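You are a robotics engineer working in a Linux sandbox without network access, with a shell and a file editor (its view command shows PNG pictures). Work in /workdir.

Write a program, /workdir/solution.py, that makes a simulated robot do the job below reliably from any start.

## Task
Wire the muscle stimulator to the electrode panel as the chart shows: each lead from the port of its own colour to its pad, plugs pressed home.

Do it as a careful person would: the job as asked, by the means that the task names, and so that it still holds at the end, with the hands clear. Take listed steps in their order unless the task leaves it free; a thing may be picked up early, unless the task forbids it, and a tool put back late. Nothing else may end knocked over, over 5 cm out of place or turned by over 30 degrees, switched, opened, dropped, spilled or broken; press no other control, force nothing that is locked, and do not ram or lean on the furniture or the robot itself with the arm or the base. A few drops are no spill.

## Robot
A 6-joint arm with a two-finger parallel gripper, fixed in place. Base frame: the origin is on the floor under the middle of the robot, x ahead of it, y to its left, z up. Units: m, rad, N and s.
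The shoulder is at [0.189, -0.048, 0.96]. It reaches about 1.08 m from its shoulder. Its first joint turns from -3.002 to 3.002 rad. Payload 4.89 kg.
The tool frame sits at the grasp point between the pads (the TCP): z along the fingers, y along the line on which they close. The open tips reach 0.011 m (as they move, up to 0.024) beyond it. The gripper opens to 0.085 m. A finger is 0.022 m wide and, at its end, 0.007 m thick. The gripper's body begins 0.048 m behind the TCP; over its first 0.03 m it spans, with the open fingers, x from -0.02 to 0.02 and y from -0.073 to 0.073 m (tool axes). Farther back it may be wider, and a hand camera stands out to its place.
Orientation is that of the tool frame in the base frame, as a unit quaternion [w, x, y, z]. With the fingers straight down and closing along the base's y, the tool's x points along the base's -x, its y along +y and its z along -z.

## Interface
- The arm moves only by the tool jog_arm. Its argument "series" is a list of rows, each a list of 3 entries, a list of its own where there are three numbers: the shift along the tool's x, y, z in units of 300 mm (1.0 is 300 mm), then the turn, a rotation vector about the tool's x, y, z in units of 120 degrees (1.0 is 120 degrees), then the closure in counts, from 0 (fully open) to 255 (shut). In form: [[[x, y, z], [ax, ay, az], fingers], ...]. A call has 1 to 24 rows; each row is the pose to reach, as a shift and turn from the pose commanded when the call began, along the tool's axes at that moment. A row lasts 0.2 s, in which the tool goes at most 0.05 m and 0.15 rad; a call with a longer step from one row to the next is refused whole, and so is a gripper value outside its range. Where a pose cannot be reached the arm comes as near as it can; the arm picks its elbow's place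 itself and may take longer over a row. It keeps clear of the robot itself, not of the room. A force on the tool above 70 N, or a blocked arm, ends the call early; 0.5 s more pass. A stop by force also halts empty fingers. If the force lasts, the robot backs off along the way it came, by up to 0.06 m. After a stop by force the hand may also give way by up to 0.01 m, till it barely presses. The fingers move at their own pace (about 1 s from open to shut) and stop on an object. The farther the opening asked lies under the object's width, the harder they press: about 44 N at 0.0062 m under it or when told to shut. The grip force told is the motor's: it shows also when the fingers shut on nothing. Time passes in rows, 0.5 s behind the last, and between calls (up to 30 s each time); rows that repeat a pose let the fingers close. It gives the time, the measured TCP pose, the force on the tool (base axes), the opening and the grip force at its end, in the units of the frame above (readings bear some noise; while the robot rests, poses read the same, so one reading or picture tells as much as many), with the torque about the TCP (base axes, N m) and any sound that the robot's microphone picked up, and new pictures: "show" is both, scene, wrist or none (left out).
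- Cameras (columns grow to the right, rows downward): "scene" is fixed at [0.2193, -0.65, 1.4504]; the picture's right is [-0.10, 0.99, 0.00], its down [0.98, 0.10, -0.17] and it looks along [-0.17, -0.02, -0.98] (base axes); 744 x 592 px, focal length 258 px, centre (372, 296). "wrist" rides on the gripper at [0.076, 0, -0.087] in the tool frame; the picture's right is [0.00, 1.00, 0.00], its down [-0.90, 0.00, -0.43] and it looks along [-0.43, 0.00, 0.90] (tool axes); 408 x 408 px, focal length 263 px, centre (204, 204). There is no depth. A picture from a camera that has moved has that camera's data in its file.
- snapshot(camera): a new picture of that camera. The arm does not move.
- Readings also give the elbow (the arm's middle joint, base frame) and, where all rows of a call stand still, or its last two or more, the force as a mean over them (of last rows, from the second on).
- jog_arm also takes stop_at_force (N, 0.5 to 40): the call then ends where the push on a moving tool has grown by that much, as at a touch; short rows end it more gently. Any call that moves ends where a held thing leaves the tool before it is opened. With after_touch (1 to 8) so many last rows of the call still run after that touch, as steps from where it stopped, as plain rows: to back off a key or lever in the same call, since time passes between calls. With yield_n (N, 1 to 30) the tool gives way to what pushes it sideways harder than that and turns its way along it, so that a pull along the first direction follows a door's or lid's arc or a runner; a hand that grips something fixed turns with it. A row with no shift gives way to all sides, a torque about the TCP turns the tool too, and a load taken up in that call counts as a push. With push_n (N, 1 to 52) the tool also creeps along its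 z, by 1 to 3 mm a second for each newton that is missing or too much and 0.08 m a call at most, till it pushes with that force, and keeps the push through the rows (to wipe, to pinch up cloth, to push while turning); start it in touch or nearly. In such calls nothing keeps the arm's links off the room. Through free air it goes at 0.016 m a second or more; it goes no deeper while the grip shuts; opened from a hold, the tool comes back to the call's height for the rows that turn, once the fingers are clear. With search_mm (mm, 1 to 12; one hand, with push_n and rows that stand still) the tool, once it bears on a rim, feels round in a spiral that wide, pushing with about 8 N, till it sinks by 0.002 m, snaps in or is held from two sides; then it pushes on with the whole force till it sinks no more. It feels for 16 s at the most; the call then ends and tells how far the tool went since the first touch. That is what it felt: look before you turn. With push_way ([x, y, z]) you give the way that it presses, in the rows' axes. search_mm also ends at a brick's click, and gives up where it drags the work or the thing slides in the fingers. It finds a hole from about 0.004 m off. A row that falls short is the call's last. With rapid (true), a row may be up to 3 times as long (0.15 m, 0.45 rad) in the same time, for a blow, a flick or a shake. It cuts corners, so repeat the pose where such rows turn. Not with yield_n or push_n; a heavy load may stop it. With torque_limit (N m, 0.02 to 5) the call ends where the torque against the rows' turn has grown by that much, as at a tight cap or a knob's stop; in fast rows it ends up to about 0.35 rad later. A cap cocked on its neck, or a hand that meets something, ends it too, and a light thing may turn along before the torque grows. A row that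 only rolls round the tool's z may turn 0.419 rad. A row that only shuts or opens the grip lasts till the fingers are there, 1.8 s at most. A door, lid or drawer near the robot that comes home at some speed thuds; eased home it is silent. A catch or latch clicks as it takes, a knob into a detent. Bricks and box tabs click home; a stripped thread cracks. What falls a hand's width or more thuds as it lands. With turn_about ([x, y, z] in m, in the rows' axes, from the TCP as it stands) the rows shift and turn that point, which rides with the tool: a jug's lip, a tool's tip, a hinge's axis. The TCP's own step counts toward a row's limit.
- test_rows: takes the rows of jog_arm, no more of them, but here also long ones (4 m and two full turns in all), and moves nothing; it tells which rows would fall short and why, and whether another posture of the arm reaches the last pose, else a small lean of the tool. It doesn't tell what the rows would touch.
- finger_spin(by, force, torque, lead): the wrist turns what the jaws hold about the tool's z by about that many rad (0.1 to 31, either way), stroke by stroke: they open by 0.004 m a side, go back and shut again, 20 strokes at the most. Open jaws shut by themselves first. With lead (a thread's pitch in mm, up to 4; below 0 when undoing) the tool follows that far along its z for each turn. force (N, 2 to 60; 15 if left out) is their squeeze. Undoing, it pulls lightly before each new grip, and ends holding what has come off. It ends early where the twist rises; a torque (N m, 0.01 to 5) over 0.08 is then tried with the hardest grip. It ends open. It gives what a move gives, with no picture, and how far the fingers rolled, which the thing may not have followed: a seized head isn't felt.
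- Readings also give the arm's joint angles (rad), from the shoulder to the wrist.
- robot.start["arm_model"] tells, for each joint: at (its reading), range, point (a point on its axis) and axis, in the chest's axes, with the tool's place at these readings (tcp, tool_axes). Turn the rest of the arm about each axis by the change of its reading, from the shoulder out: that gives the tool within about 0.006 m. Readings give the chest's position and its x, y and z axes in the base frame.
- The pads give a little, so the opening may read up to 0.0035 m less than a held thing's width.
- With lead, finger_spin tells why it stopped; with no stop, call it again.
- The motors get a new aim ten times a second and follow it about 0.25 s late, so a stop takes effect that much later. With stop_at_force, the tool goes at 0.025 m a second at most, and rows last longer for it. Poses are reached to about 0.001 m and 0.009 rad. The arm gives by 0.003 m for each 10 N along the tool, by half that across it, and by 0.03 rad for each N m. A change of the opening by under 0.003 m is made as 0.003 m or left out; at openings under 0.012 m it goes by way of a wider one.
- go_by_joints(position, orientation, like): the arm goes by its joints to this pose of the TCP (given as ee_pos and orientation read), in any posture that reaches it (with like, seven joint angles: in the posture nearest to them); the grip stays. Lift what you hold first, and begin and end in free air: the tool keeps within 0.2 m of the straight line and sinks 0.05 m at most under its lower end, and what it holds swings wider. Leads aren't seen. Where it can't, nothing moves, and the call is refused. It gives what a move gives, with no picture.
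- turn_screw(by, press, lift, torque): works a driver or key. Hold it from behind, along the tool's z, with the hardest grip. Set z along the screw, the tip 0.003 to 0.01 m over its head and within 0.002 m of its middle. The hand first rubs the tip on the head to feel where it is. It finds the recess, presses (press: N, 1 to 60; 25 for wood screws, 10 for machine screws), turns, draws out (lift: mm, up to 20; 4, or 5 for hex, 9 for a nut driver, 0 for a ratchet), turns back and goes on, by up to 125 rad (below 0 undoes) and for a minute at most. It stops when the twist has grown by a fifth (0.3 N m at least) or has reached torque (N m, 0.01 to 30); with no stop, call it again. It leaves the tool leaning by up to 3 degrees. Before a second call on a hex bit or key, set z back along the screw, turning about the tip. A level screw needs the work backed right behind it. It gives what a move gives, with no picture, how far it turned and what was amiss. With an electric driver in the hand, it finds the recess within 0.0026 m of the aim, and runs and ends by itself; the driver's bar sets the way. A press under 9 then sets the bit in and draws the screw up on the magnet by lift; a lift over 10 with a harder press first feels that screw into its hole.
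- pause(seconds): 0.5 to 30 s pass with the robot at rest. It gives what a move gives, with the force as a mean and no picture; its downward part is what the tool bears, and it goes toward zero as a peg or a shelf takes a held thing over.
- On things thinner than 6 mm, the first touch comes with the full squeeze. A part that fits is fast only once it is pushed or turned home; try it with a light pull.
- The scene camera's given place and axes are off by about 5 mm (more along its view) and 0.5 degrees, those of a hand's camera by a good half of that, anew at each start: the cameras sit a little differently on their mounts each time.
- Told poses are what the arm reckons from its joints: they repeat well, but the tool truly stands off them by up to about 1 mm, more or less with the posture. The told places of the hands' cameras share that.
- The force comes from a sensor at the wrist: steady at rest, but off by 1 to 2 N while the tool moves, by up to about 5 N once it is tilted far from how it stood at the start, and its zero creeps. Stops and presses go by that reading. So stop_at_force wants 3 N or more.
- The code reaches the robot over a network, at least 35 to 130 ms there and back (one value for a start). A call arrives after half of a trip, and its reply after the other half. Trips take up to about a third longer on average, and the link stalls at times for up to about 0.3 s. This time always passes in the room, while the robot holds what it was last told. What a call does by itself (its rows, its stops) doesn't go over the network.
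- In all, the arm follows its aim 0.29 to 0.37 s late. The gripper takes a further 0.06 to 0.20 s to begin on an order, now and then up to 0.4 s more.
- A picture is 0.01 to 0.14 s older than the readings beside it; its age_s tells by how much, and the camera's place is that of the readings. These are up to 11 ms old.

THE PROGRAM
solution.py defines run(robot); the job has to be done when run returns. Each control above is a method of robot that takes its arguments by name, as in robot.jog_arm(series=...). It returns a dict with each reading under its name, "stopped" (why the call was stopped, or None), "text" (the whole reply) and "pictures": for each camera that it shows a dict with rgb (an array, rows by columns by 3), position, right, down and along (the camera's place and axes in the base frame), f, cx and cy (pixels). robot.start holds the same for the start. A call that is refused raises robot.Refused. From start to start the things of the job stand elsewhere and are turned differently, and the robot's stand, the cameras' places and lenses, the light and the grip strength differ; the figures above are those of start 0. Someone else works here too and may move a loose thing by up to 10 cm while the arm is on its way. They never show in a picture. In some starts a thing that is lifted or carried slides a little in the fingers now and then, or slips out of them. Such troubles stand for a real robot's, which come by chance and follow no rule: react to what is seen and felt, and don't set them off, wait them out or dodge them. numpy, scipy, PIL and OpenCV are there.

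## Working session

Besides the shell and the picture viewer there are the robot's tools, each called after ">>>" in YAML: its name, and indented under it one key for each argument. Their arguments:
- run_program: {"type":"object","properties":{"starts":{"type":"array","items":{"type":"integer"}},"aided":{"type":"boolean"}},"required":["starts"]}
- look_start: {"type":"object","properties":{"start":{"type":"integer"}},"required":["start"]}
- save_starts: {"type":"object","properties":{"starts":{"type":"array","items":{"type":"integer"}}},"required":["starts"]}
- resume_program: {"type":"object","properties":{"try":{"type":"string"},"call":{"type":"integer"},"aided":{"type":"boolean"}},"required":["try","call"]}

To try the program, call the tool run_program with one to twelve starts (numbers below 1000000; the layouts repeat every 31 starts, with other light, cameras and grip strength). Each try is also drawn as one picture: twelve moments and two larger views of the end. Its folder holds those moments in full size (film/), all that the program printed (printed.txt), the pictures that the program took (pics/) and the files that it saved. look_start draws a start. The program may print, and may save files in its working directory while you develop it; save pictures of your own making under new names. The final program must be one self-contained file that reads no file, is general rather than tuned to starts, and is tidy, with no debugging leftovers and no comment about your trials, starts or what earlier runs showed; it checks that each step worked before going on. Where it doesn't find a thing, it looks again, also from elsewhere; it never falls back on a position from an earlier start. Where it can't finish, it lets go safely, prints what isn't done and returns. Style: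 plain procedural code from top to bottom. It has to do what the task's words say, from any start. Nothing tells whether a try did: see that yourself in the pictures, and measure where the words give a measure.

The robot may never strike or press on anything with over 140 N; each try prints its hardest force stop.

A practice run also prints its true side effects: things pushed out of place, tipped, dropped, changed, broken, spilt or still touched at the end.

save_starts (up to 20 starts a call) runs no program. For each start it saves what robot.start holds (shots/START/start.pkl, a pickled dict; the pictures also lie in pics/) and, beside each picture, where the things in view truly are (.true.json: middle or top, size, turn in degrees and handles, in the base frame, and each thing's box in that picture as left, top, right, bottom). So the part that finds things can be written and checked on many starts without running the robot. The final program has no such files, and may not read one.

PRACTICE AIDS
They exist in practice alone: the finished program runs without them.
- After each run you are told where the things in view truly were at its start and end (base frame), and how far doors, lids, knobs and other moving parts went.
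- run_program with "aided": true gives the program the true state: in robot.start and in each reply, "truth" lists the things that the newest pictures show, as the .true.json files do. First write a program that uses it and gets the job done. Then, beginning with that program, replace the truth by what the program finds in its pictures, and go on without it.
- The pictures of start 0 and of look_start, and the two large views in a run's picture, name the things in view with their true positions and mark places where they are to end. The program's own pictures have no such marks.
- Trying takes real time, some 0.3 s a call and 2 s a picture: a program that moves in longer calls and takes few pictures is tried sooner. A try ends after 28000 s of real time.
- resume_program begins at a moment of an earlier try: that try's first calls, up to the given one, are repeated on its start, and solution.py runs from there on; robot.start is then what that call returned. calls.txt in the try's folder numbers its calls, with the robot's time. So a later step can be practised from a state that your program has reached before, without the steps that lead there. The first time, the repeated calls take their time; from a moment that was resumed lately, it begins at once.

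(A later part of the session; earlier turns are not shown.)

View /workdir/v/a.png

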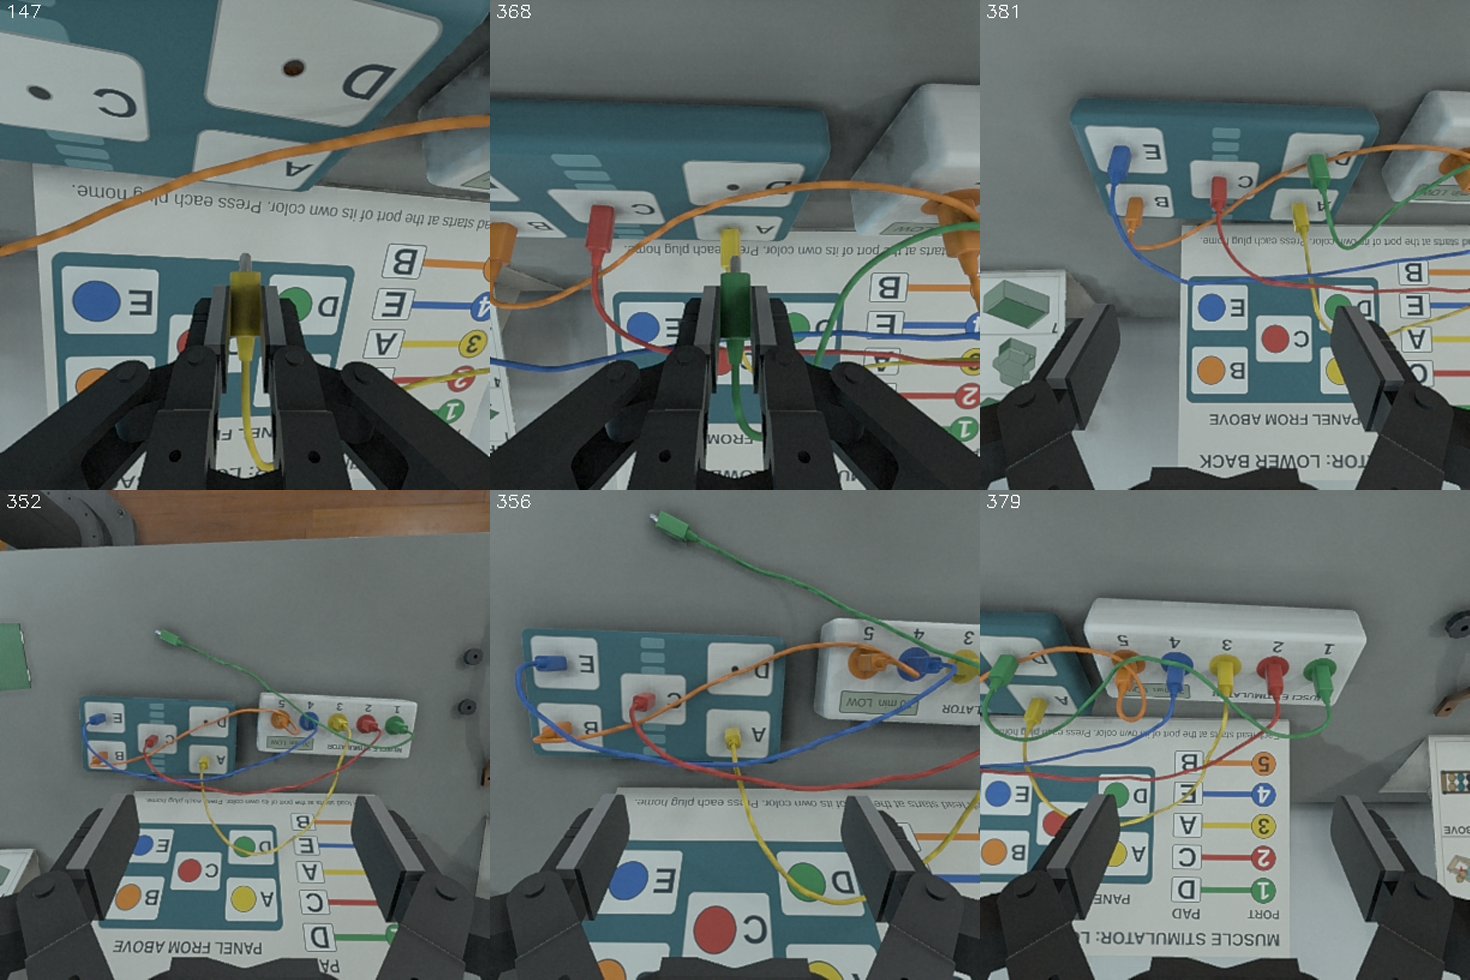

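```bash
cd /workdir && ls && wc -l parts/* && cat build.sh && cat devwrap.py && cat parts/a_head*
```

```text
__pycache__
build.sh
devwrap.py
lg.sh
lib.py
mont.py
off.py
parts
pics
res.py
runs
sh.py
shots
solution.py
src.py
start0
t1.py
t2.py
t3.py
t4.py
t5.py
tr.py
v
  248 parts/a_head.py
  253 parts/b_boxes.py
  184 parts/c_plugs.py
  134 parts/d_room.py
  466 parts/e_work.py
   10 parts/z_run.py
 1295 total
#!/bin/bash
cd /workdir; cat parts/*.py > src.py; cp devwrap.py solution.py; python3 -c "import ast;ast.parse(open('src.py').read())"
import sys, os, pickle, time, shutil, traceback, importlib.util
import numpy as np
class Proxy:
    def __init__(s, robot):
        s._r = robot; s.start = robot.start; s.Refused = robot.Refused; s.calls = [('start', {}, s._slim(robot.start))]
    def _slim(s, r):
        r = dict(r); r['text'] = r.get('text', '').split('truth:')[0]; return r
    def __getattr__(s, name):
        def call(**k):
            r = getattr(s._r, name)(**k); s.calls.append((name, k, s._slim(r))); return r
        return call
def run(robot):
    shutil.copy('/workdir/src.py', 'src_used.py')
    spec = importlib.util.spec_from_file_location('src', 'src_used.py'); src = importlib.util.module_from_spec(spec); spec.loader.exec_module(src)
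    p = Proxy(robot); t0 = time.time(); out = open('log.txt', 'w')
    np.set_printoptions(suppress=True, precision=4, linewidth=200)
    def log(*a): print("[%d]" % (len(p.calls) - 1), " ".join(str(x) for x in a).replace("np.float64", "").replace("array", ""), file=out, flush=True)
    src.log = log; src.print = lambda *a: (log('PRINT', *a), print(*a) if not str(a[0]).startswith('chart') else 0)
    states = {}; survey = src.survey
    def saved_survey(*a, **k):
        states[len(p.calls) - 1] = pickle.dumps({k: v for k, v in vars(src.S).items() if k not in ('robot', 'reading')})
        return survey(*a, **k)
    src.survey = saved_survey
    def restore(run, call):
        st = pickle.load(open(f'/workdir/runs/{run}/states.pkl', 'rb')); vars(src.S).update(pickle.loads(st[max(k for k in st if k <= call)]))
        src.S.robot = p; src.S.reading = robot.start
        for b, kind in zip(src.S.boxes, (src.STIMULATOR, src.PANEL)): b.kind = kind
    src.restore = restore
    try:
        if os.path.exists('/workdir/exp_on.py'):
            src.robot = p; exec(open('/workdir/exp_on.py').read(), vars(src))
        else:
            src.run(p)
    except Exception:
        log(traceback.format_exc()); print(traceback.format_exc()[-400:])
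    finally:
        log('real time', round(time.time() - t0), 'cpu', round(time.process_time())); pickle.dump(p.calls, open('calls.pkl', 'wb')); pickle.dump(states, open('states.pkl', 'wb'))
"""Wire the muscle stimulator to the electrode panel as the chart shows.

The hand camera finds the two boxes, calibrates itself on their sockets and reads the chart.  Each plug is
taken off the table with the hand leaning back, so that a quarter turn stands it upright over its socket.
A hand pose is [x, y, z, heading, pitch]: the heading points to the camera's side of the hand, the fingers
lean towards it by the pitch, and they always close along a level line.
"""
import itertools
from types import SimpleNamespace

import cv2
import numpy as np
from scipy import ndimage, optimize, sparse, spatial
from scipy.sparse.csgraph import dijkstra
from scipy.spatial.transform import Rotation

UP = np.array([0.0, 0.0, 1.0])

# The arm and its hand
ARM_BASE = np.array([0.06, 0.0, 0.96])
UPPER_ARM, FOREARM, ARM_OFFSET, WRIST_LINK, HAND_LENGTH = 0.425, 0.392, 0.134, 0.1, 0.242
CAMERA_AT = np.array([0.076, 0.0, -0.087])
CAMERA_TILT = 0.445
PAD_TIP, PAD_HALF_WIDTH = 0.024, 0.011
OPEN, SHUT = 0, 255

# The boxes, in their own axes (to the right, to the back)
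STIMULATOR = SimpleNamespace(
    name="stimulator", half=(0.12, 0.045), height=0.045,
    holes=np.array([[0.044 * k, -0.007] for k in range(-2, 3)]))
PANEL = SimpleNamespace(
    name="panel", half=(0.125, 0.0625), height=0.032,
    holes=np.array([[-0.077, 0.031], [0.087, 0.031], [0.005, 0.0], [-0.077, -0.031], [0.087, -0.031]]))
PAD_NAMES = "ABCDE"

# A plug, from its body's middle
BODY_HALF, PLUG_HALF, PIN_LENGTH, COLLAR_LENGTH = 0.014, 0.007, 0.010, 0.010
LEAD_LENGTH, LEAD_RADIUS = 0.42, 0.002

# What the program knows at present
S = SimpleNamespace()


class GiveUp(Exception):
    """The job cannot be carried on."""


# ---------------------------------------------------------------- geometry

def unit(v):
    return np.asarray(v, float) / np.linalg.norm(v)


def level(angle):
    return np.array([np.cos(angle), np.sin(angle), 0.0])


def bearing(v):
    return np.arctan2(v[1], v[0])


def wrap(angle):
    return (angle + np.pi) % (2 * np.pi) - np.pi


def circle(radius):
    return radius * np.array([level(angle) for angle in np.linspace(0, 2 * np.pi, 20, endpoint=False)])


def axes(pose):
    """The tool's axes as columns."""
    h, c, s = level(pose[3]), np.cos(pose[4]), np.sin(pose[4])
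    return np.column_stack([c * h + s * UP, [h[1], -h[0], 0.0], s * h - c * UP])


def shifted(pose, by):
    return np.r_[pose[:3] + by, pose[3:]]


def arm_posture(pose):
    """Joint angles and the places of the wrist's joints, or None out of reach."""
    R = axes(pose)
    z = R[:, 2]
    wrist = pose[:3] - HAND_LENGTH * z
    reach = np.hypot(*(wrist - ARM_BASE)[:2])
    if reach < 2 * ARM_OFFSET:
        return None
    pan = bearing(wrist - ARM_BASE) - np.arcsin(ARM_OFFSET / reach)
    out, side = level(pan), level(pan + np.pi / 2)
    link = unit(np.cross(z, side))
    knuckle = wrist - WRIST_LINK * link
    r, h = (knuckle - ARM_BASE) @ out, knuckle[2] - ARM_BASE[2]
    cosine = (r * r + h * h - UPPER_ARM ** 2 - FOREARM ** 2) / (2 * UPPER_ARM * FOREARM)
    if abs(cosine) > 0.98:
        return None
    elbow = np.arccos(cosine)
    shoulder = np.arctan2(r, h) - np.arctan2(FOREARM * np.sin(elbow), UPPER_ARM + FOREARM * cosine)
    joints = np.array([pan, shoulder, elbow, shoulder + elbow + np.arctan2(link[2], link @ out),
                       np.arccos(z @ side), np.arctan2(R[:, 0] @ np.cross(link, z), -R[:, 0] @ link)])
    if (joints < S.joint_range[:, 0] + 0.02).any() or (joints > S.joint_range[:, 1] - 0.02).any():
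        return None
    elbow_at = ARM_BASE + UPPER_ARM * (np.sin(shoulder) * out + np.cos(shoulder) * UP)
    return SimpleNamespace(joints=joints, wrist=wrist, knuckle=knuckle, side=side, elbow=elbow_at)


def unwound(pose):
    """The pose with its heading counted from straight away from the robot, which the wrist cannot pass."""
    wrist = pose[:3] - HAND_LENGTH * axes(pose)[:, 2] - ARM_BASE
    pan = bearing(wrist) - np.arcsin(min(1.0, ARM_OFFSET / np.hypot(wrist[0], wrist[1])))
    return np.r_[pose[:3], pan + (pose[3] - pan) % (2 * np.pi), pose[4]]


def line(start, end, step=0.04, turn=0.12):
    """Poses from the start to the end, a row apart."""
    start, end = unwound(start), unwound(end)
    count = max(np.linalg.norm(end[:3] - start[:3]) / step, np.linalg.norm(end[3:] - start[3:]) / turn, 1)
    return list(np.linspace(start, end, int(np.ceil(count)) + 1)[1:])


# ---------------------------------------------------------------- moving

def tool():
    """The measured place and axes of the tool."""
    w, x, y, z = S.reading["orientation"]
    return np.array(S.reading["ee_pos"], float), Rotation.from_quat([x, y, z, w]).as_matrix()


def here():
    place, R = tool()
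    heading = bearing(R[:, 1]) + np.pi / 2
    return np.r_[place, heading, np.arctan2(R[:, 2] @ level(heading), -R[2, 2])]


def jog(rows, **options):
    S.reading = S.robot.jog_arm(series=rows, **options)
    return S.reading


def follow(poses, **options):
    """Run through the poses; False if the arm was stopped on the way."""
    for first in range(0, len(poses), 20):
        place, R = tool()
        rows = [[list(R.T @ (pose[:3] - place) / 0.3),
                 list(Rotation.from_matrix(R.T @ axes(pose)).as_rotvec() / np.radians(120)), S.grip]
                for pose in poses[first:first + 20]]
        if jog(rows, **options)["stopped"] or "out of reach" in S.reading["text"]:
            return False
    return True


def route(start, *stops, step=0.04):
    poses = []
    for stop in stops:
        poses += line(poses[-1] if poses else start, stop, step)
    return poses


def move(*stops, step=0.04, **options):
    poses = route(here(), *stops, step=step)
    return follow(poses + poses[-1:], **options)


def set_grip(count):
    S.grip = count
    jog([[[0, 0, 0], [0, 0, 0], count]])


def grip_for(gap):
    return int(round(np.interp(gap, [0.0, 0.0163, 0.0284, 0.085], [255, 205, 170, 0])))


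# ---------------------------------------------------------------- pictures

def snapshot():
    picture = S.robot.snapshot(camera="wrist")["pictures"]["wrist"]
    return SimpleNamespace(
        rgb=np.asarray(picture["rgb"], np.float32), f=picture["f"], centre=np.array([picture["cx"], picture["cy"]]),
        told_place=np.array(picture["position"], float), gap=S.reading["finger_gap"], tool=tool(),
        told_axes=np.column_stack([picture[k] for k in ("right", "down", "along")]))


def camera(view, mount=None):
    """The camera's place and axes, corrected for how it sits on its mount."""
    mount = S.mount if mount is None else mount
    return view.told_place + view.told_axes @ mount[:3], view.told_axes @ Rotation.from_rotvec(mount[3:]).as_matrix()


def project(view, points, mount=None):
    """Column and row of each point."""
    place, R = camera(view, mount)
    local = (points - place) @ R
    return view.centre - 0.5 + view.f * local[..., :2] / np.maximum(local[..., 2:], 1e-3)


def on_plane(view, pixels, height):
    """Where the pixels' rays meet a level plane."""
    place, R = camera(view)
    pixels = (np.asarray(pixels, float) + 0.5 - view.centre) / view.f
    rays = np.concatenate([pixels, np.ones_like(pixels[..., :1])], -1) @ R.T
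    return place + rays * (height - place[2]) / np.minimum(rays[..., 2:], -0.05)


def sample(view, image, points):
    """The image's values at a grid of points, and where these are in the picture and not behind the fingers."""
    pixels = project(view, points).astype(np.float32)
    values = cv2.remap(image, pixels, None, cv2.INTER_LINEAR, borderMode=cv2.BORDER_REPLICATE)
    return values, cv2.remap(unhidden(view), pixels, None, cv2.INTER_NEAREST) > 0


def plane_grid(origin, yaw, half_x, half_y, cell):
    """A level grid of points: columns along the yaw, rows to its left."""
    nx, ny = int(round(half_x / cell)), int(round(half_y / cell))
    x, y = np.meshgrid(np.arange(-nx, nx + 1) * cell, np.arange(-ny, ny + 1) * cell)
    return origin + x[..., None] * level(yaw) + y[..., None] * level(yaw + np.pi / 2)


def hand_blocks(gap):
    """The corners of the convex pieces that make up the fingers and the palm, in the tool's frame."""
    g = gap / 2
    tip = PAD_TIP - 0.013 * (gap / 0.085) ** 3
    elbow = 0.064 + 0.012 * gap / 0.085
    outlines = [(PAD_HALF_WIDTH, [(g, tip), (g + 0.007, tip), (g + 0.007, tip - 0.038), (g, tip - 0.038)]),
                (PAD_HALF_WIDTH, [(g + 0.007, tip - 0.006), (g + 0.0135, tip - 0.007), (g + 0.0135, tip - 0.04),
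                                  (g + 0.007, tip - 0.04)]),
                (0.0135, [(g + 0.007, tip - 0.037), (g + 0.027, tip - 0.046), (elbow, -0.066), (0.04, -0.08),
                          (0.02, -0.06)]),
                (0.0195, [(g, tip - 0.04), (g + 0.012, tip - 0.04), (0.02, -0.083), (0.007, -0.083)]),
                (0.018, [(0.0, -0.048), (0.022, -0.048), (0.04, -0.08), (0.0, -0.08)])]
    return [np.array([(x, side * y, z) for x in (-half, half) for y, z in outline])
            for half, outline in outlines for side in (-1, 1)]


def unhidden(view):
    """1 where the picture does not show the robot's own hand."""
    if not hasattr(view, "free"):
        view.free = np.ones(view.rgb.shape[:2], np.uint8)
        place, R = view.tool
        for block in hand_blocks(view.gap):
            outline = cv2.convexHull(np.round(project(view, place + block @ R.T)).astype(np.int32))
            cv2.fillConvexPoly(view.free, outline, 0)
    return view.free


def viewpoint(target, distance, heading, slant=0.0):
    """The pose whose camera sees the target above the fingers, from a slant on the heading's side."""
    pose = np.array([0.0, 0.0, 0.0, heading, CAMERA_TILT - 0.22 - slant])
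    eye = target + distance * (np.cos(slant) * UP + np.sin(slant) * level(heading))
    return shifted(pose, eye - axes(pose) @ CAMERA_AT)
```

```bash
cd /workdir && cat parts/e_work* parts/z_run*
```

```text
# ---------------------------------------------------------------- taking a plug

def survey():
    """Look over the bench: where the boxes stand, and the loose plugs."""
    set_grip(OPEN)
    high = look(bench(0.0, 0.1), 0.52, S.front)
    if high is None:
        raise GiveUp("the arm cannot get over the bench")
    for k, box in enumerate(S.boxes):
        seen = locate_box(high, box, 0.13, 0.6)
        log("box", k, seen and (round(seen.score, 2), seen.top - box.top, round(wrap(seen.yaw - box.yaw), 3), list(seen.holes)))
        if seen and (np.linalg.norm(seen.top - box.top) > 0.004 or abs(wrap(seen.yaw - box.yaw)) > 0.05):
            log("BOX MOVED")
            S.boxes[k] = seen
    begun = [colour for colour in range(5) if len(free_sockets(colour)) == 1 and not S.failures[colour]]
    wanted = begun or [colour for colour in range(5) if free_sockets(colour)]
    chart = table_map([high], bench(0.0, 0.16), 0.46, 0.27)
    spotted = [plug.centre for colour in wanted for plug in spot_plugs(chart, colour)[:len(free_sockets(colour))]]
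    aheads = [(centre - S.middle) @ level(S.front) for centre in spotted] or [0.18]
    targets = [bench(right, np.clip((min(aheads) + max(aheads)) / 2, 0.15, 0.3)) for right in (0.2, 0.0, -0.2)]
    if begun and spotted:
        targets = [spotted[0]]
    views = [high] + [look(target, 0.33, S.front) for target in targets]
    chart = table_map([view for view in views if view], bench(0.0, 0.16), 0.46, 0.27)
    chart.plugs = []
    for colour in (colour for colour in range(5) if free_sockets(colour)):
        plugs = [measure_plug(plug, chart.views) for plug in spot_plugs(chart, colour)[:4]]
        for plug in plugs:
            log("plug", plug and (colour, plug.centre, round(plug.yaw, 2), round(plug.rise, 2), round(plug.roll, 2), round(plug.misfit, 2)))
        plugs = sorted((plug for plug in plugs if plug and plug.misfit < 0.25), key=lambda plug: plug.misfit)
        chart.plugs += plugs[:len(free_sockets(colour))]
    return chart


def held_point(hold, along):
    """A point on the held plug's axis, in the tool's frame."""
    return hold.middle + along * np.array([np.sin(hold.angle), 0.0, np.cos(hold.angle)])


def corner_pose(corner, heading, lean):
    """The pose whose fingertips have their lowest corner at a point."""
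    pose = np.array([0.0, 0.0, 0.0, heading, lean])
    return shifted(pose, corner - axes(pose) @ [-PAD_HALF_WIDTH * np.sign(lean), 0.0, PAD_TIP])


def grasp_pose(plug, grasp):
    """The pose whose fingertips take the plug's body, clear of its front face and of what it lies on."""
    facing = np.sign(np.cos(grasp.skew))
    along = facing * (BODY_HALF - 0.004 - 2 * PAD_HALF_WIDTH * np.cos(grasp.lean))
    corner = plug.centre + along * plug_axes(plug)[:, 0] + (grasp.lift - PLUG_HALF) * UP
    corner[2] = max(corner[2], ground(corner) + grasp.lift)
    return corner_pose(corner, plug.yaw + grasp.skew, max(0.01, grasp.lean + facing * np.clip(plug.rise, -0.3, 0.15)))


def foreign_gap(chart, colour, point, yaw):
    """How near other loose leads pass by the side of a point on this one."""
    others = [other for other in range(5) if other != colour and len(free_sockets(other)) == 2]
    row, column = cell_of(chart, point).round().astype(int)
    near = np.s_[max(row - 40, 0):max(row + 40, 0), max(column - 40, 0):max(column + 40, 0)]
    cells = chart.grid[near][chart.shares[near][..., others].sum(-1) > 0.5] - point
    return abs(cells[abs(cells @ level(yaw)) < 0.012] @ level(yaw + np.pi / 2)).min(initial=1.0)


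def room_at(pose, gap, plugs):
    """The hand's room at a grasp and how it crowds the standing leads; None if the arm cannot come down on it."""
    balls = body_balls(pose, gap)
    if balls is None or any(arm_posture(pose + [0, 0, 0.08, turn, 0]) is None for turn in (-0.03, 0.03)):
        return None
    room = hard_room(balls, [plug for plug in plugs if np.linalg.norm(plug.centre - pose[:3]) < 0.15])
    return 1500 * max(0.0, 0.004 - room) + 0.3 * brushing(balls) if room > 0.0008 else None


def plan_grasp(chart, plug, leans=(0.785, 0.7, 0.61), skews=(0.0, 0.1, -0.1, 0.18, -0.18)):
    """The best way to take a plug with the hand leaning back; None if the fingers find no room."""
    others = [other for other in chart.plugs
              if other.colour != plug.colour or np.linalg.norm(other.centre - plug.centre) > 0.008]
    beside = foreign_gap(chart, plug.colour, plug.centre - 0.005 * level(plug.yaw), plug.yaw)
    grasps = []
    for lean, gap, skew in itertools.product(leans, (0.027, 0.021), skews):
        crowded, askew = beside < gap / 2 + 0.009, abs(np.sin(skew))
        grasp = SimpleNamespace(lean=lean, gap=gap + 0.03 * askew, skew=skew, lift=0.0052 if crowded else 0.0022)
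        price = room_at(grasp_pose(plug, grasp), grasp.gap, others)
        if price is not None:
            grasp.price = price + 8 * abs(leans[0] - lean) + 100 * (0.027 - gap) + 15 * askew + 1.5 * crowded
            grasps.append(grasp)
    return min(grasps, key=lambda grasp: grasp.price, default=None)


def sight_again(plug, view):
    """The plug as a new picture shows it, or None if it no longer lies there."""
    near = table_map([view], on_plane(view, project(view, plug.centre), S.table + PLUG_HALF), 0.05, 0.05)
    for spotted in spot_plugs(near, plug.colour):
        centre = on_plane(view, project(view, spotted.centre), plug.centre[2])
        if np.linalg.norm(centre - plug.centre) < 0.012 and abs(wrap(spotted.yaw - plug.yaw)) < 0.4:
            return SimpleNamespace(colour=plug.colour, centre=centre, yaw=spotted.yaw, rise=plug.rise, roll=plug.roll)
    return None


def holding():
    return abs(S.reading["finger_gap"] - 2 * PLUG_HALF) < 0.0013


def rise_clear():
    move(shifted(here(), 0.08 * UP))


def make_hold(colour, centre, way):
    """How a plug with this middle and this way of its pin sits in the fingers as they stand."""
    place, R = tool()
    anchors = [where for where in sockets_of(colour) if where in S.filled]
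    return SimpleNamespace(colour=colour, middle=(centre - place) @ R * [1, 0, 1], taken_at=here(),
                           angle=np.arctan2(way @ R[:, 0], way @ R[:, 2]), anchor=anchors[0] if anchors else None)


def take(chart, plug, grasp):
    """Take a plug off the table; how it sits in the fingers, or None."""
    set_grip(grip_for(grasp.gap))
    if not travel(shifted(grasp_pose(plug, grasp), 0.08 * UP)):
        return None
    views = sorted(chart.views, key=lambda view: np.linalg.norm(camera(view)[0] - plug.centre))[:1]
    for start, end in ((0.045, 0.018), (0.017, 0.0)):
        view = snapshot()
        seen = sight_again(plug, view)
        if seen is None:
            log("PLUG HAS GONE")
            rise_clear()
            return None
        views = [view] + (views if np.linalg.norm(seen.centre - plug.centre) < 0.004 else [])
        plug = fit_plug(seen, views)
        log("refit", plug.centre, round(plug.yaw, 3), round(plug.rise, 2), round(plug.roll, 2), round(plug.misfit, 2), len(views))
        pose = grasp_pose(plug, grasp)
        if arm_posture(pose) is None or not move(shifted(pose, start * UP)):
            rise_clear()
            return None
        move(shifted(pose, end * UP), stop_at_force=6)
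        if here()[2] > pose[2] + end + 0.003:
            log("BLOCKED", here() - unwound(pose), S.reading["force"], S.reading["stopped"])
            rise_clear()
            return None
    set_grip(SHUT)
    log("gap", S.reading["finger_gap"], S.reading["grip_force"], S.reading["force"])
    if not holding():
        set_grip(grip_for(grasp.gap))
        rise_clear()
        return None
    hold = make_hold(plug.colour, plug.centre, plug_axes(plug)[:, 0])
    log("seat", hold.middle, round(hold.angle, 3))
    move(shifted(here(), 0.06 * UP), step=0.025)
    return hold if holding() else None


def set_down(pose, hold=None):
    """Carry what the fingers hold to a pose on the table, and leave it there."""
    if S.reading["finger_gap"] > 0.001:
        stops = best_way(here(), shifted(pose, 0.04 * UP), 2 * PLUG_HALF, hold)[1]
        if move(*stops, shifted(pose, 0.02 * UP), step=0.025):
            move(shifted(pose, 0.002 * UP), stop_at_force=4)
    set_grip(grip_for(0.024))
    rise_clear()


# ---------------------------------------------------------------- freeing a plug that is hemmed in

def pinch_lead(chart, plug):
    """Pinch a plug's lead where the fingers find room and lift it a little; the pose of the pinch, or None."""
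    options = []
    for count, (point, way) in enumerate(follow_lead(chart, plug)):
        crowding = 600 * max(0.0, 0.02 - foreign_gap(chart, plug.colour, point, way))
        for skew, flip, lean in itertools.product((0.0, 0.4, -0.4), (0.0, np.pi), (0.0, 0.3, 0.6)):
            pose = corner_pose(np.r_[point[:2], S.table + 0.001], way + skew + flip, lean)
            price = room_at(pose, 0.022, chart.plugs)
            if price is not None:
                options.append((price + crowding + 0.5 * abs(count - 1) + 5 * abs(skew) + 3 * lean, pose))
    if not options:
        return None
    price, pose = min(options, key=lambda option: option[0])
    log("pinch", round(price, 1), pose)
    set_grip(grip_for(0.02))
    if not travel(shifted(pose, 0.08 * UP)) or sight_again(plug, snapshot()) is None:
        return None
    move(shifted(pose, 0.05 * UP))
    move(shifted(pose, -0.004 * UP), stop_at_force=4)
    if here()[2] < pose[2] + 0.003:
        move(shifted(here(), 0.0012 * UP))
        set_grip(SHUT)
        log("pinched", here() - unwound(pose), S.reading["finger_gap"])
        if 0.0005 < S.reading["finger_gap"] < 0.0065:
            pose = here()
            move(shifted(pose, 0.02 * UP))
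            return pose
    set_grip(grip_for(0.02))
    rise_clear()
    return None


def better_place(chart, plug, pose):
    """The pose in which the hand, holding on as at the given pose, lays the plug in the open; None if none."""
    rest = SimpleNamespace(grid=chart.grid, shares=chart.shares, plugs=[p for p in chart.plugs if p is not plug])
    clutter = cv2.blur((~chart.bare & (chart.shares[..., plug.colour] < 0.1)).astype(np.float32), (45, 45))
    along_bench = wrap(2 * (S.front + np.pi / 2 - plug.yaw)) / 2
    anchors = [socket(*where) for where in sockets_of(plug.colour) if where in S.filled]
    places = []
    for right, ahead, turn in itertools.product(np.arange(-0.06, 0.061, 0.03), np.arange(-0.04, 0.25, 0.02),
                                                (0.0, along_bench / 2, along_bench)):
        centre = np.r_[(plug.centre + bench(right, ahead) - S.middle)[:2], S.table + PLUG_HALF]
        moved = np.linalg.norm(centre - plug.centre)
        if moved > 0.025 and all(np.linalg.norm(centre - anchor) < LEAD_LENGTH - 0.08 for anchor in anchors):
            price = 30 * ndimage.map_coordinates(clutter, cell_of(chart, [centre]), order=0, cval=1.0)[0]
            price += 200 * max(0.0, 0.06 - box_distance(centre)) + 30 * moved + abs(turn)
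            places.append((price, centre, turn))
    options = []
    for price, centre, turn in sorted(places, key=lambda place: place[0])[:25]:
        laid = SimpleNamespace(colour=plug.colour, centre=centre, yaw=plug.yaw + turn, rise=0.0, roll=0.0)
        grasp = plan_grasp(rest, laid, skews=(0.0,))
        end = np.r_[centre + Rotation.from_rotvec(turn * UP).apply(pose[:3] - plug.centre), pose[3] + turn, pose[4]]
        end[2] = max(end[2], pose[2] - plug.centre[2] + centre[2], corner_pose(S.middle, 0.0, pose[4])[2])
        room = room_at(end, 0.024, rest.plugs)
        if grasp and room is not None and abs(unwound(end)[3] - unwound(pose)[3]) < 2:
            options.append((price + grasp.price + room, end))
    return min(options, key=lambda option: option[0])[1] if options else None


def shift_plug(chart, plug):
    """Move a plug that the leaning hand cannot get at to where it can; by its body, or else by its lead."""
    grasp = plan_grasp(chart, plug, (0.01, 0.35, 0.7), (0.0, 0.2, -0.2, np.pi, np.pi + 0.2, np.pi - 0.2))
    log("shift", grasp)
    hold = None
    if grasp and grasp.price < 9 and S.failures[plug.colour] % 3 != 2:
        hold = take(chart, plug, grasp)
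        pose = hold.taken_at if hold else None
    else:
        pose = pinch_lead(chart, plug)
    if pose is not None:
        place = better_place(chart, plug, pose)
        log("place", place is not None and place - pose)
        set_down(pose if place is None else place, hold)


# ---------------------------------------------------------------- plugging in

def pin_pose(hold, point, heading):
    """The pose that holds the plug upright with its pin's tip at a point."""
    pose = np.array([0.0, 0.0, 0.0, heading, -hold.angle])
    return shifted(pose, point - axes(pose) @ held_point(hold, BODY_HALF + PIN_LENGTH))


def overhanging(where, colour):
    """Points, seen from straight above, at which other leads hang about a socket."""
    wired = [other for other in range(5) if other != colour and len(free_sockets(other)) < 2]
    view = look(socket(*where), 0.3, S.front) if wired else None
    if view is None:
        return np.zeros((0, 3))
    grid = plane_grid(socket(*where) + 0.035 * UP, 0.0, 0.12, 0.12, 0.001)
    shades, seen = sample(view, tint(view), grid)
    return grid[seen & (colour_shares(shades)[..., wired].sum(-1) > 0.5)]


def clear_run_up(cables, hole, heading, least):
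    """How far before a socket the plug must come down, so as to push hanging leads aside and not trap them."""
    ahead, aside = (cables - hole) @ level(heading), (cables - hole) @ level(heading + np.pi / 2)
    for run_up in np.arange(least, 0.12, 0.005):
        if (np.maximum(abs(ahead - run_up - 0.002), abs(aside)) < 0.013 + 0.08 * run_up).sum() < 4:
            break
    return run_up


def plan_approach(hold, where, cables, least):
    """The side from which to come to a socket, the run-up, and the stops on the way to above its beginning."""
    hole = socket(*where)
    options = []
    for turn in np.arange(-1.4, 1.41, 0.2):
        heading = S.front + turn
        run_up = clear_run_up(cables, hole, heading, least)
        above = pin_pose(hold, hole + 0.006 * UP, heading)
        hover = shifted(above, run_up * level(heading) + 0.04 * UP)
        price = hazard([hover, *line(shifted(above, run_up * level(heading)), above, 0.012)], 0.022, hold)
        price += 0.5 * hazard([shifted(hover, out * level(heading)) for out in (0.04, 0.08)], 0.022)
        options.append((price + 3 * abs(turn) + 40 * run_up, heading, run_up, hover))
    ways = []
    for price, heading, run_up, hover in sorted(options, key=lambda option: option[0])[:3]:
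        for out in (0.17, 0.11, 0.05):
            stage = shifted(hover, max(0.0, out - run_up) * level(heading) + 0.01 * UP)
            first, stops = best_way(here(), stage, 2 * PLUG_HALF, hold)
            last = hazard(line(stage, hover), 2 * PLUG_HALF, hold)
            ways.append((2 * price + first + last - (0 if hold.anchor else 40 * out), heading, run_up, stops + [hover]))
    return min(ways, key=lambda way: way[0])


def press(force):
    """Push straight down with a force; True if a plug is heard to snap."""
    reply = jog([[[0, 0, 0], [0, 0, 0], SHUT]] * 4, push_n=force, push_way=list(tool()[1].T @ -UP))
    return any(row.startswith("heard") and ("snap" in row or "click" in row) for row in reply["text"].splitlines())


def draw_up(by):
    move(shifted(here(), by * UP), step=0.02)


def standing_out(hold, hole):
    """How far the held plug is from home, by the place of the fingers."""
    place, R = tool()
    return (place + R @ hold.middle - hole)[2] - BODY_HALF


def let_go(heading):
    """Ease off, open beside the standing plug and draw back from it."""
    press(2)
    set_grip(grip_for(0.023))
    pose = here()
    move(shifted(pose, 0.025 * level(heading) + 0.02 * UP), shifted(pose, 0.1 * level(heading) + 0.04 * UP), step=0.025)


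def grip_afresh(hold, hole, heading):
    """Take a new grip on a plug that stands part way in its socket; False if a light pull shows that it does not."""
    press(2)
    draw_up(0.003)
    log("pull", S.reading["force"])
    if S.reading["force"][2] > -2.5:
        return False
    hold.middle, hold.angle = np.array([-0.003, 0.0, 0.027]), np.pi / 4
    set_grip(grip_for(0.025))
    move(pin_pose(hold, hole - (PIN_LENGTH - 0.004) * UP, heading), stop_at_force=8)
    set_grip(SHUT)
    log("AFRESH", S.reading["finger_gap"])
    return holding()


def aim(hold, where):
    """From above a socket, see where it is and whether the plug has slid in the fingers."""
    view = snapshot()
    place, R = tool()
    posed = place + R @ hold.middle, R @ Rotation.from_rotvec([0, hold.angle - np.pi / 2, 0]).as_matrix()
    slide, misfit = slide_along(outline_patch(view, hold.colour, *posed, 0.012, past_fingers=False), *posed)
    hold.middle = held_point(hold, slide - 0.0007 if abs(slide - 0.0007) > 0.0012 else 0.0)
    pixel = find_holes(view, S.boxes[where[0]]).get(where[1])
    hole = socket(*where) if pixel is None else on_plane(view, pixel, socket(*where)[2])
    log("hover", pixel is not None and hole - socket(*where), "slide", round(slide, 4), round(misfit, 2), hold.middle)
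    if not -0.003 < slide < 0.008 or misfit > 0.26:
        return None
    return hole if np.linalg.norm(hole - socket(*where)) > 0.0025 else socket(*where)


def come_in(hold, hole, heading, run_up, sweep):
    """Bring the pin in low over the run-up, and sweep a little past the hole."""
    above = pin_pose(hold, hole + 0.004 * UP, heading)
    if not move(shifted(above, run_up * level(heading) + 0.002 * UP), step=0.02):
        return False
    if run_up:
        move(shifted(above, -sweep * level(heading)), stop_at_force=10)
        log("swept", here() - unwound(above), S.reading["force"], S.reading["stopped"])
    return (here() - above)[:3] @ level(heading) < 0.004


def probe(hold, hole, heading):
    """Try the pin on and about the hole with light, straight pushes; True once it sinks in."""
    flat = PIN_LENGTH
    for count, (ahead, aside) in enumerate([(0, 0), (3, 0), (-3, 0), (0, 2.5), (0, -2.5), (6, 0), (-6, 0), (9, 0), (-9, 0)]):
        spot = hole + 0.001 * (ahead * level(heading) + aside * level(heading + np.pi / 2))
        above = pin_pose(hold, spot + (flat - PIN_LENGTH + 0.003) * UP, heading)
        if not move(above, above, step=0.02) or not holding():
            return False
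        press(14)
        out = standing_out(hold, hole)
        log("probe", ahead, aside, round(out, 4), S.reading["force"])
        if out < flat - 0.0027:
            return holding()
        flat = out if count == 0 else min(flat, out)
        draw_up(0.009)
    return False


def plug_in(hold, where, cables):
    """Carry the held plug to its socket and press it home; True if it has snapped in."""
    for least, sweep in ((0.0, 0.008), (0.035, 0.02), (0.06, 0.028)):
        price, heading, run_up, stops = plan_approach(hold, where, cables, least)
        log("approach", round(price, 1), "turn", round(wrap(heading - S.front), 2), "run-up", round(run_up, 3), len(stops))
        if price > 400 or not move(*stops, step=0.025) or not holding():
            log("CARRY STOPPED", S.reading["stopped"], S.reading["finger_gap"])
            return False
        hole = aim(hold, where)
        if hole is None:
            return False
        seated = False
        if come_in(hold, hole, heading, run_up, sweep) and probe(hold, hole, heading):
            snapped = press(28)
            log("pushed", round(standing_out(hold, hole), 4), snapped, S.reading["force"], S.reading["finger_gap"])
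            seated = snapped or grip_afresh(hold, hole, heading)
            if snapped or seated and press(34):
                let_go(heading)
                return True
        draw_up(0.022)
        move(shifted(here(), 0.025 * UP + 0.03 * level(heading)), step=0.02)
        if not seated or not holding():
            break
    return False


def check_plugs():
    """Look at each plug from the front, and strike off those that do not stand in their sockets."""
    set_grip(OPEN)
    upright = Rotation.from_euler("ZY", [S.front, np.pi / 2]).as_matrix()
    for k in (0, 1):
        view = look(S.boxes[k].top, 0.3, S.front, 0.75)
        for colour in range(5):
            where = sockets_of(colour)[k]
            if view and where in S.filled:
                centre = socket(*where) + BODY_HALF * UP
                _, pixels, share = outline_patch(view, colour, centre, upright, 0.008)
                off_disc = np.linalg.norm(on_plane(view, pixels, socket(*where)[2]) - socket(*where), axis=1) > 0.017
                slide, misfit = slide_along((view, pixels[off_disc], share[off_disc]), centre, upright)
                log("check", where, round(slide, 4), round(misfit, 2))


# ---------------------------------------------------------------- the job

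def choose(chart):
    """The next plug, its socket and its grasp: a lead once begun, else one that lies on top, back pads first."""
    options = []
    for colour in range(5):
        sockets = free_sockets(colour)
        plugs = [plug for plug in chart.plugs if plug.colour == colour]
        if not sockets or not plugs:
            continue
        port, pad = (socket(*where) for where in sockets_of(colour))
        plug = min(plugs, key=lambda plug: plug.centre @ (pad - port))
        price = 120 * (pad - S.boxes[1].top) @ level(S.front) - 2 * colour + 2 * S.failures[colour]
        if len(sockets) == 1:
            price -= 100
        else:
            hidden = covered_length(chart, plugs) if len(plugs) == 2 else 1.5
            log("lead", colour, "hidden", round(hidden, 2))
            price += 15 * np.clip(hidden - 0.7, 0, 2.5) + 0.1 * hidden
        grasp = plan_grasp(chart, plug)
        log("option", colour, round(price, 1), grasp)
        options.append((price + (min(grasp.price, 3) if grasp else 3), plug, sockets[0], grasp))
    return min(options, key=lambda option: option[0])[1:] if options else None


def wire():
    for _ in range(16):
        if len(S.filled) == 10 or max(S.failures) > 5:
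            break
        chart = survey()
        choice = choose(chart)
        if choice is None:
            log("NO CHOICE")
            break
        plug, where, grasp = choice
        log("CHOICE", plug.colour, where, grasp and (grasp.lean, round(grasp.gap, 3), grasp.skew, grasp.lift, round(grasp.price, 1)))
        if grasp is None or grasp.price > 7 or S.failures[plug.colour] % 3 == 2:
            shift_plug(chart, plug)
        else:
            cables = overhanging(where, plug.colour)
            hold = take(chart, plug, grasp)
            if hold and plug_in(hold, where, cables):
                S.filled.add(where)
                S.failures[plug.colour] = 0
                continue
            log("FAILED")
            if hold:
                set_down(hold.taken_at, hold)
        S.failures[plug.colour] += 1
    check_plugs()
    log("FILLED", len(S.filled))


def run(robot):
    S.robot, S.reading, S.grip, S.mount = robot, robot.start, OPEN, np.zeros(6)
    S.joint_range = np.delete(np.array(robot.start["arm_model"]["range"], float), 2, axis=0)
    S.hands, S.filled, S.pads, S.failures = {}, set(), [], [0] * 5
    find_bench()
    S.pads = read_chart()
    print("chart:", ", ".join(f"port {port + 1} to pad {PAD_NAMES[pad]}" for port, pad in enumerate(S.pads)))
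    wire()
```

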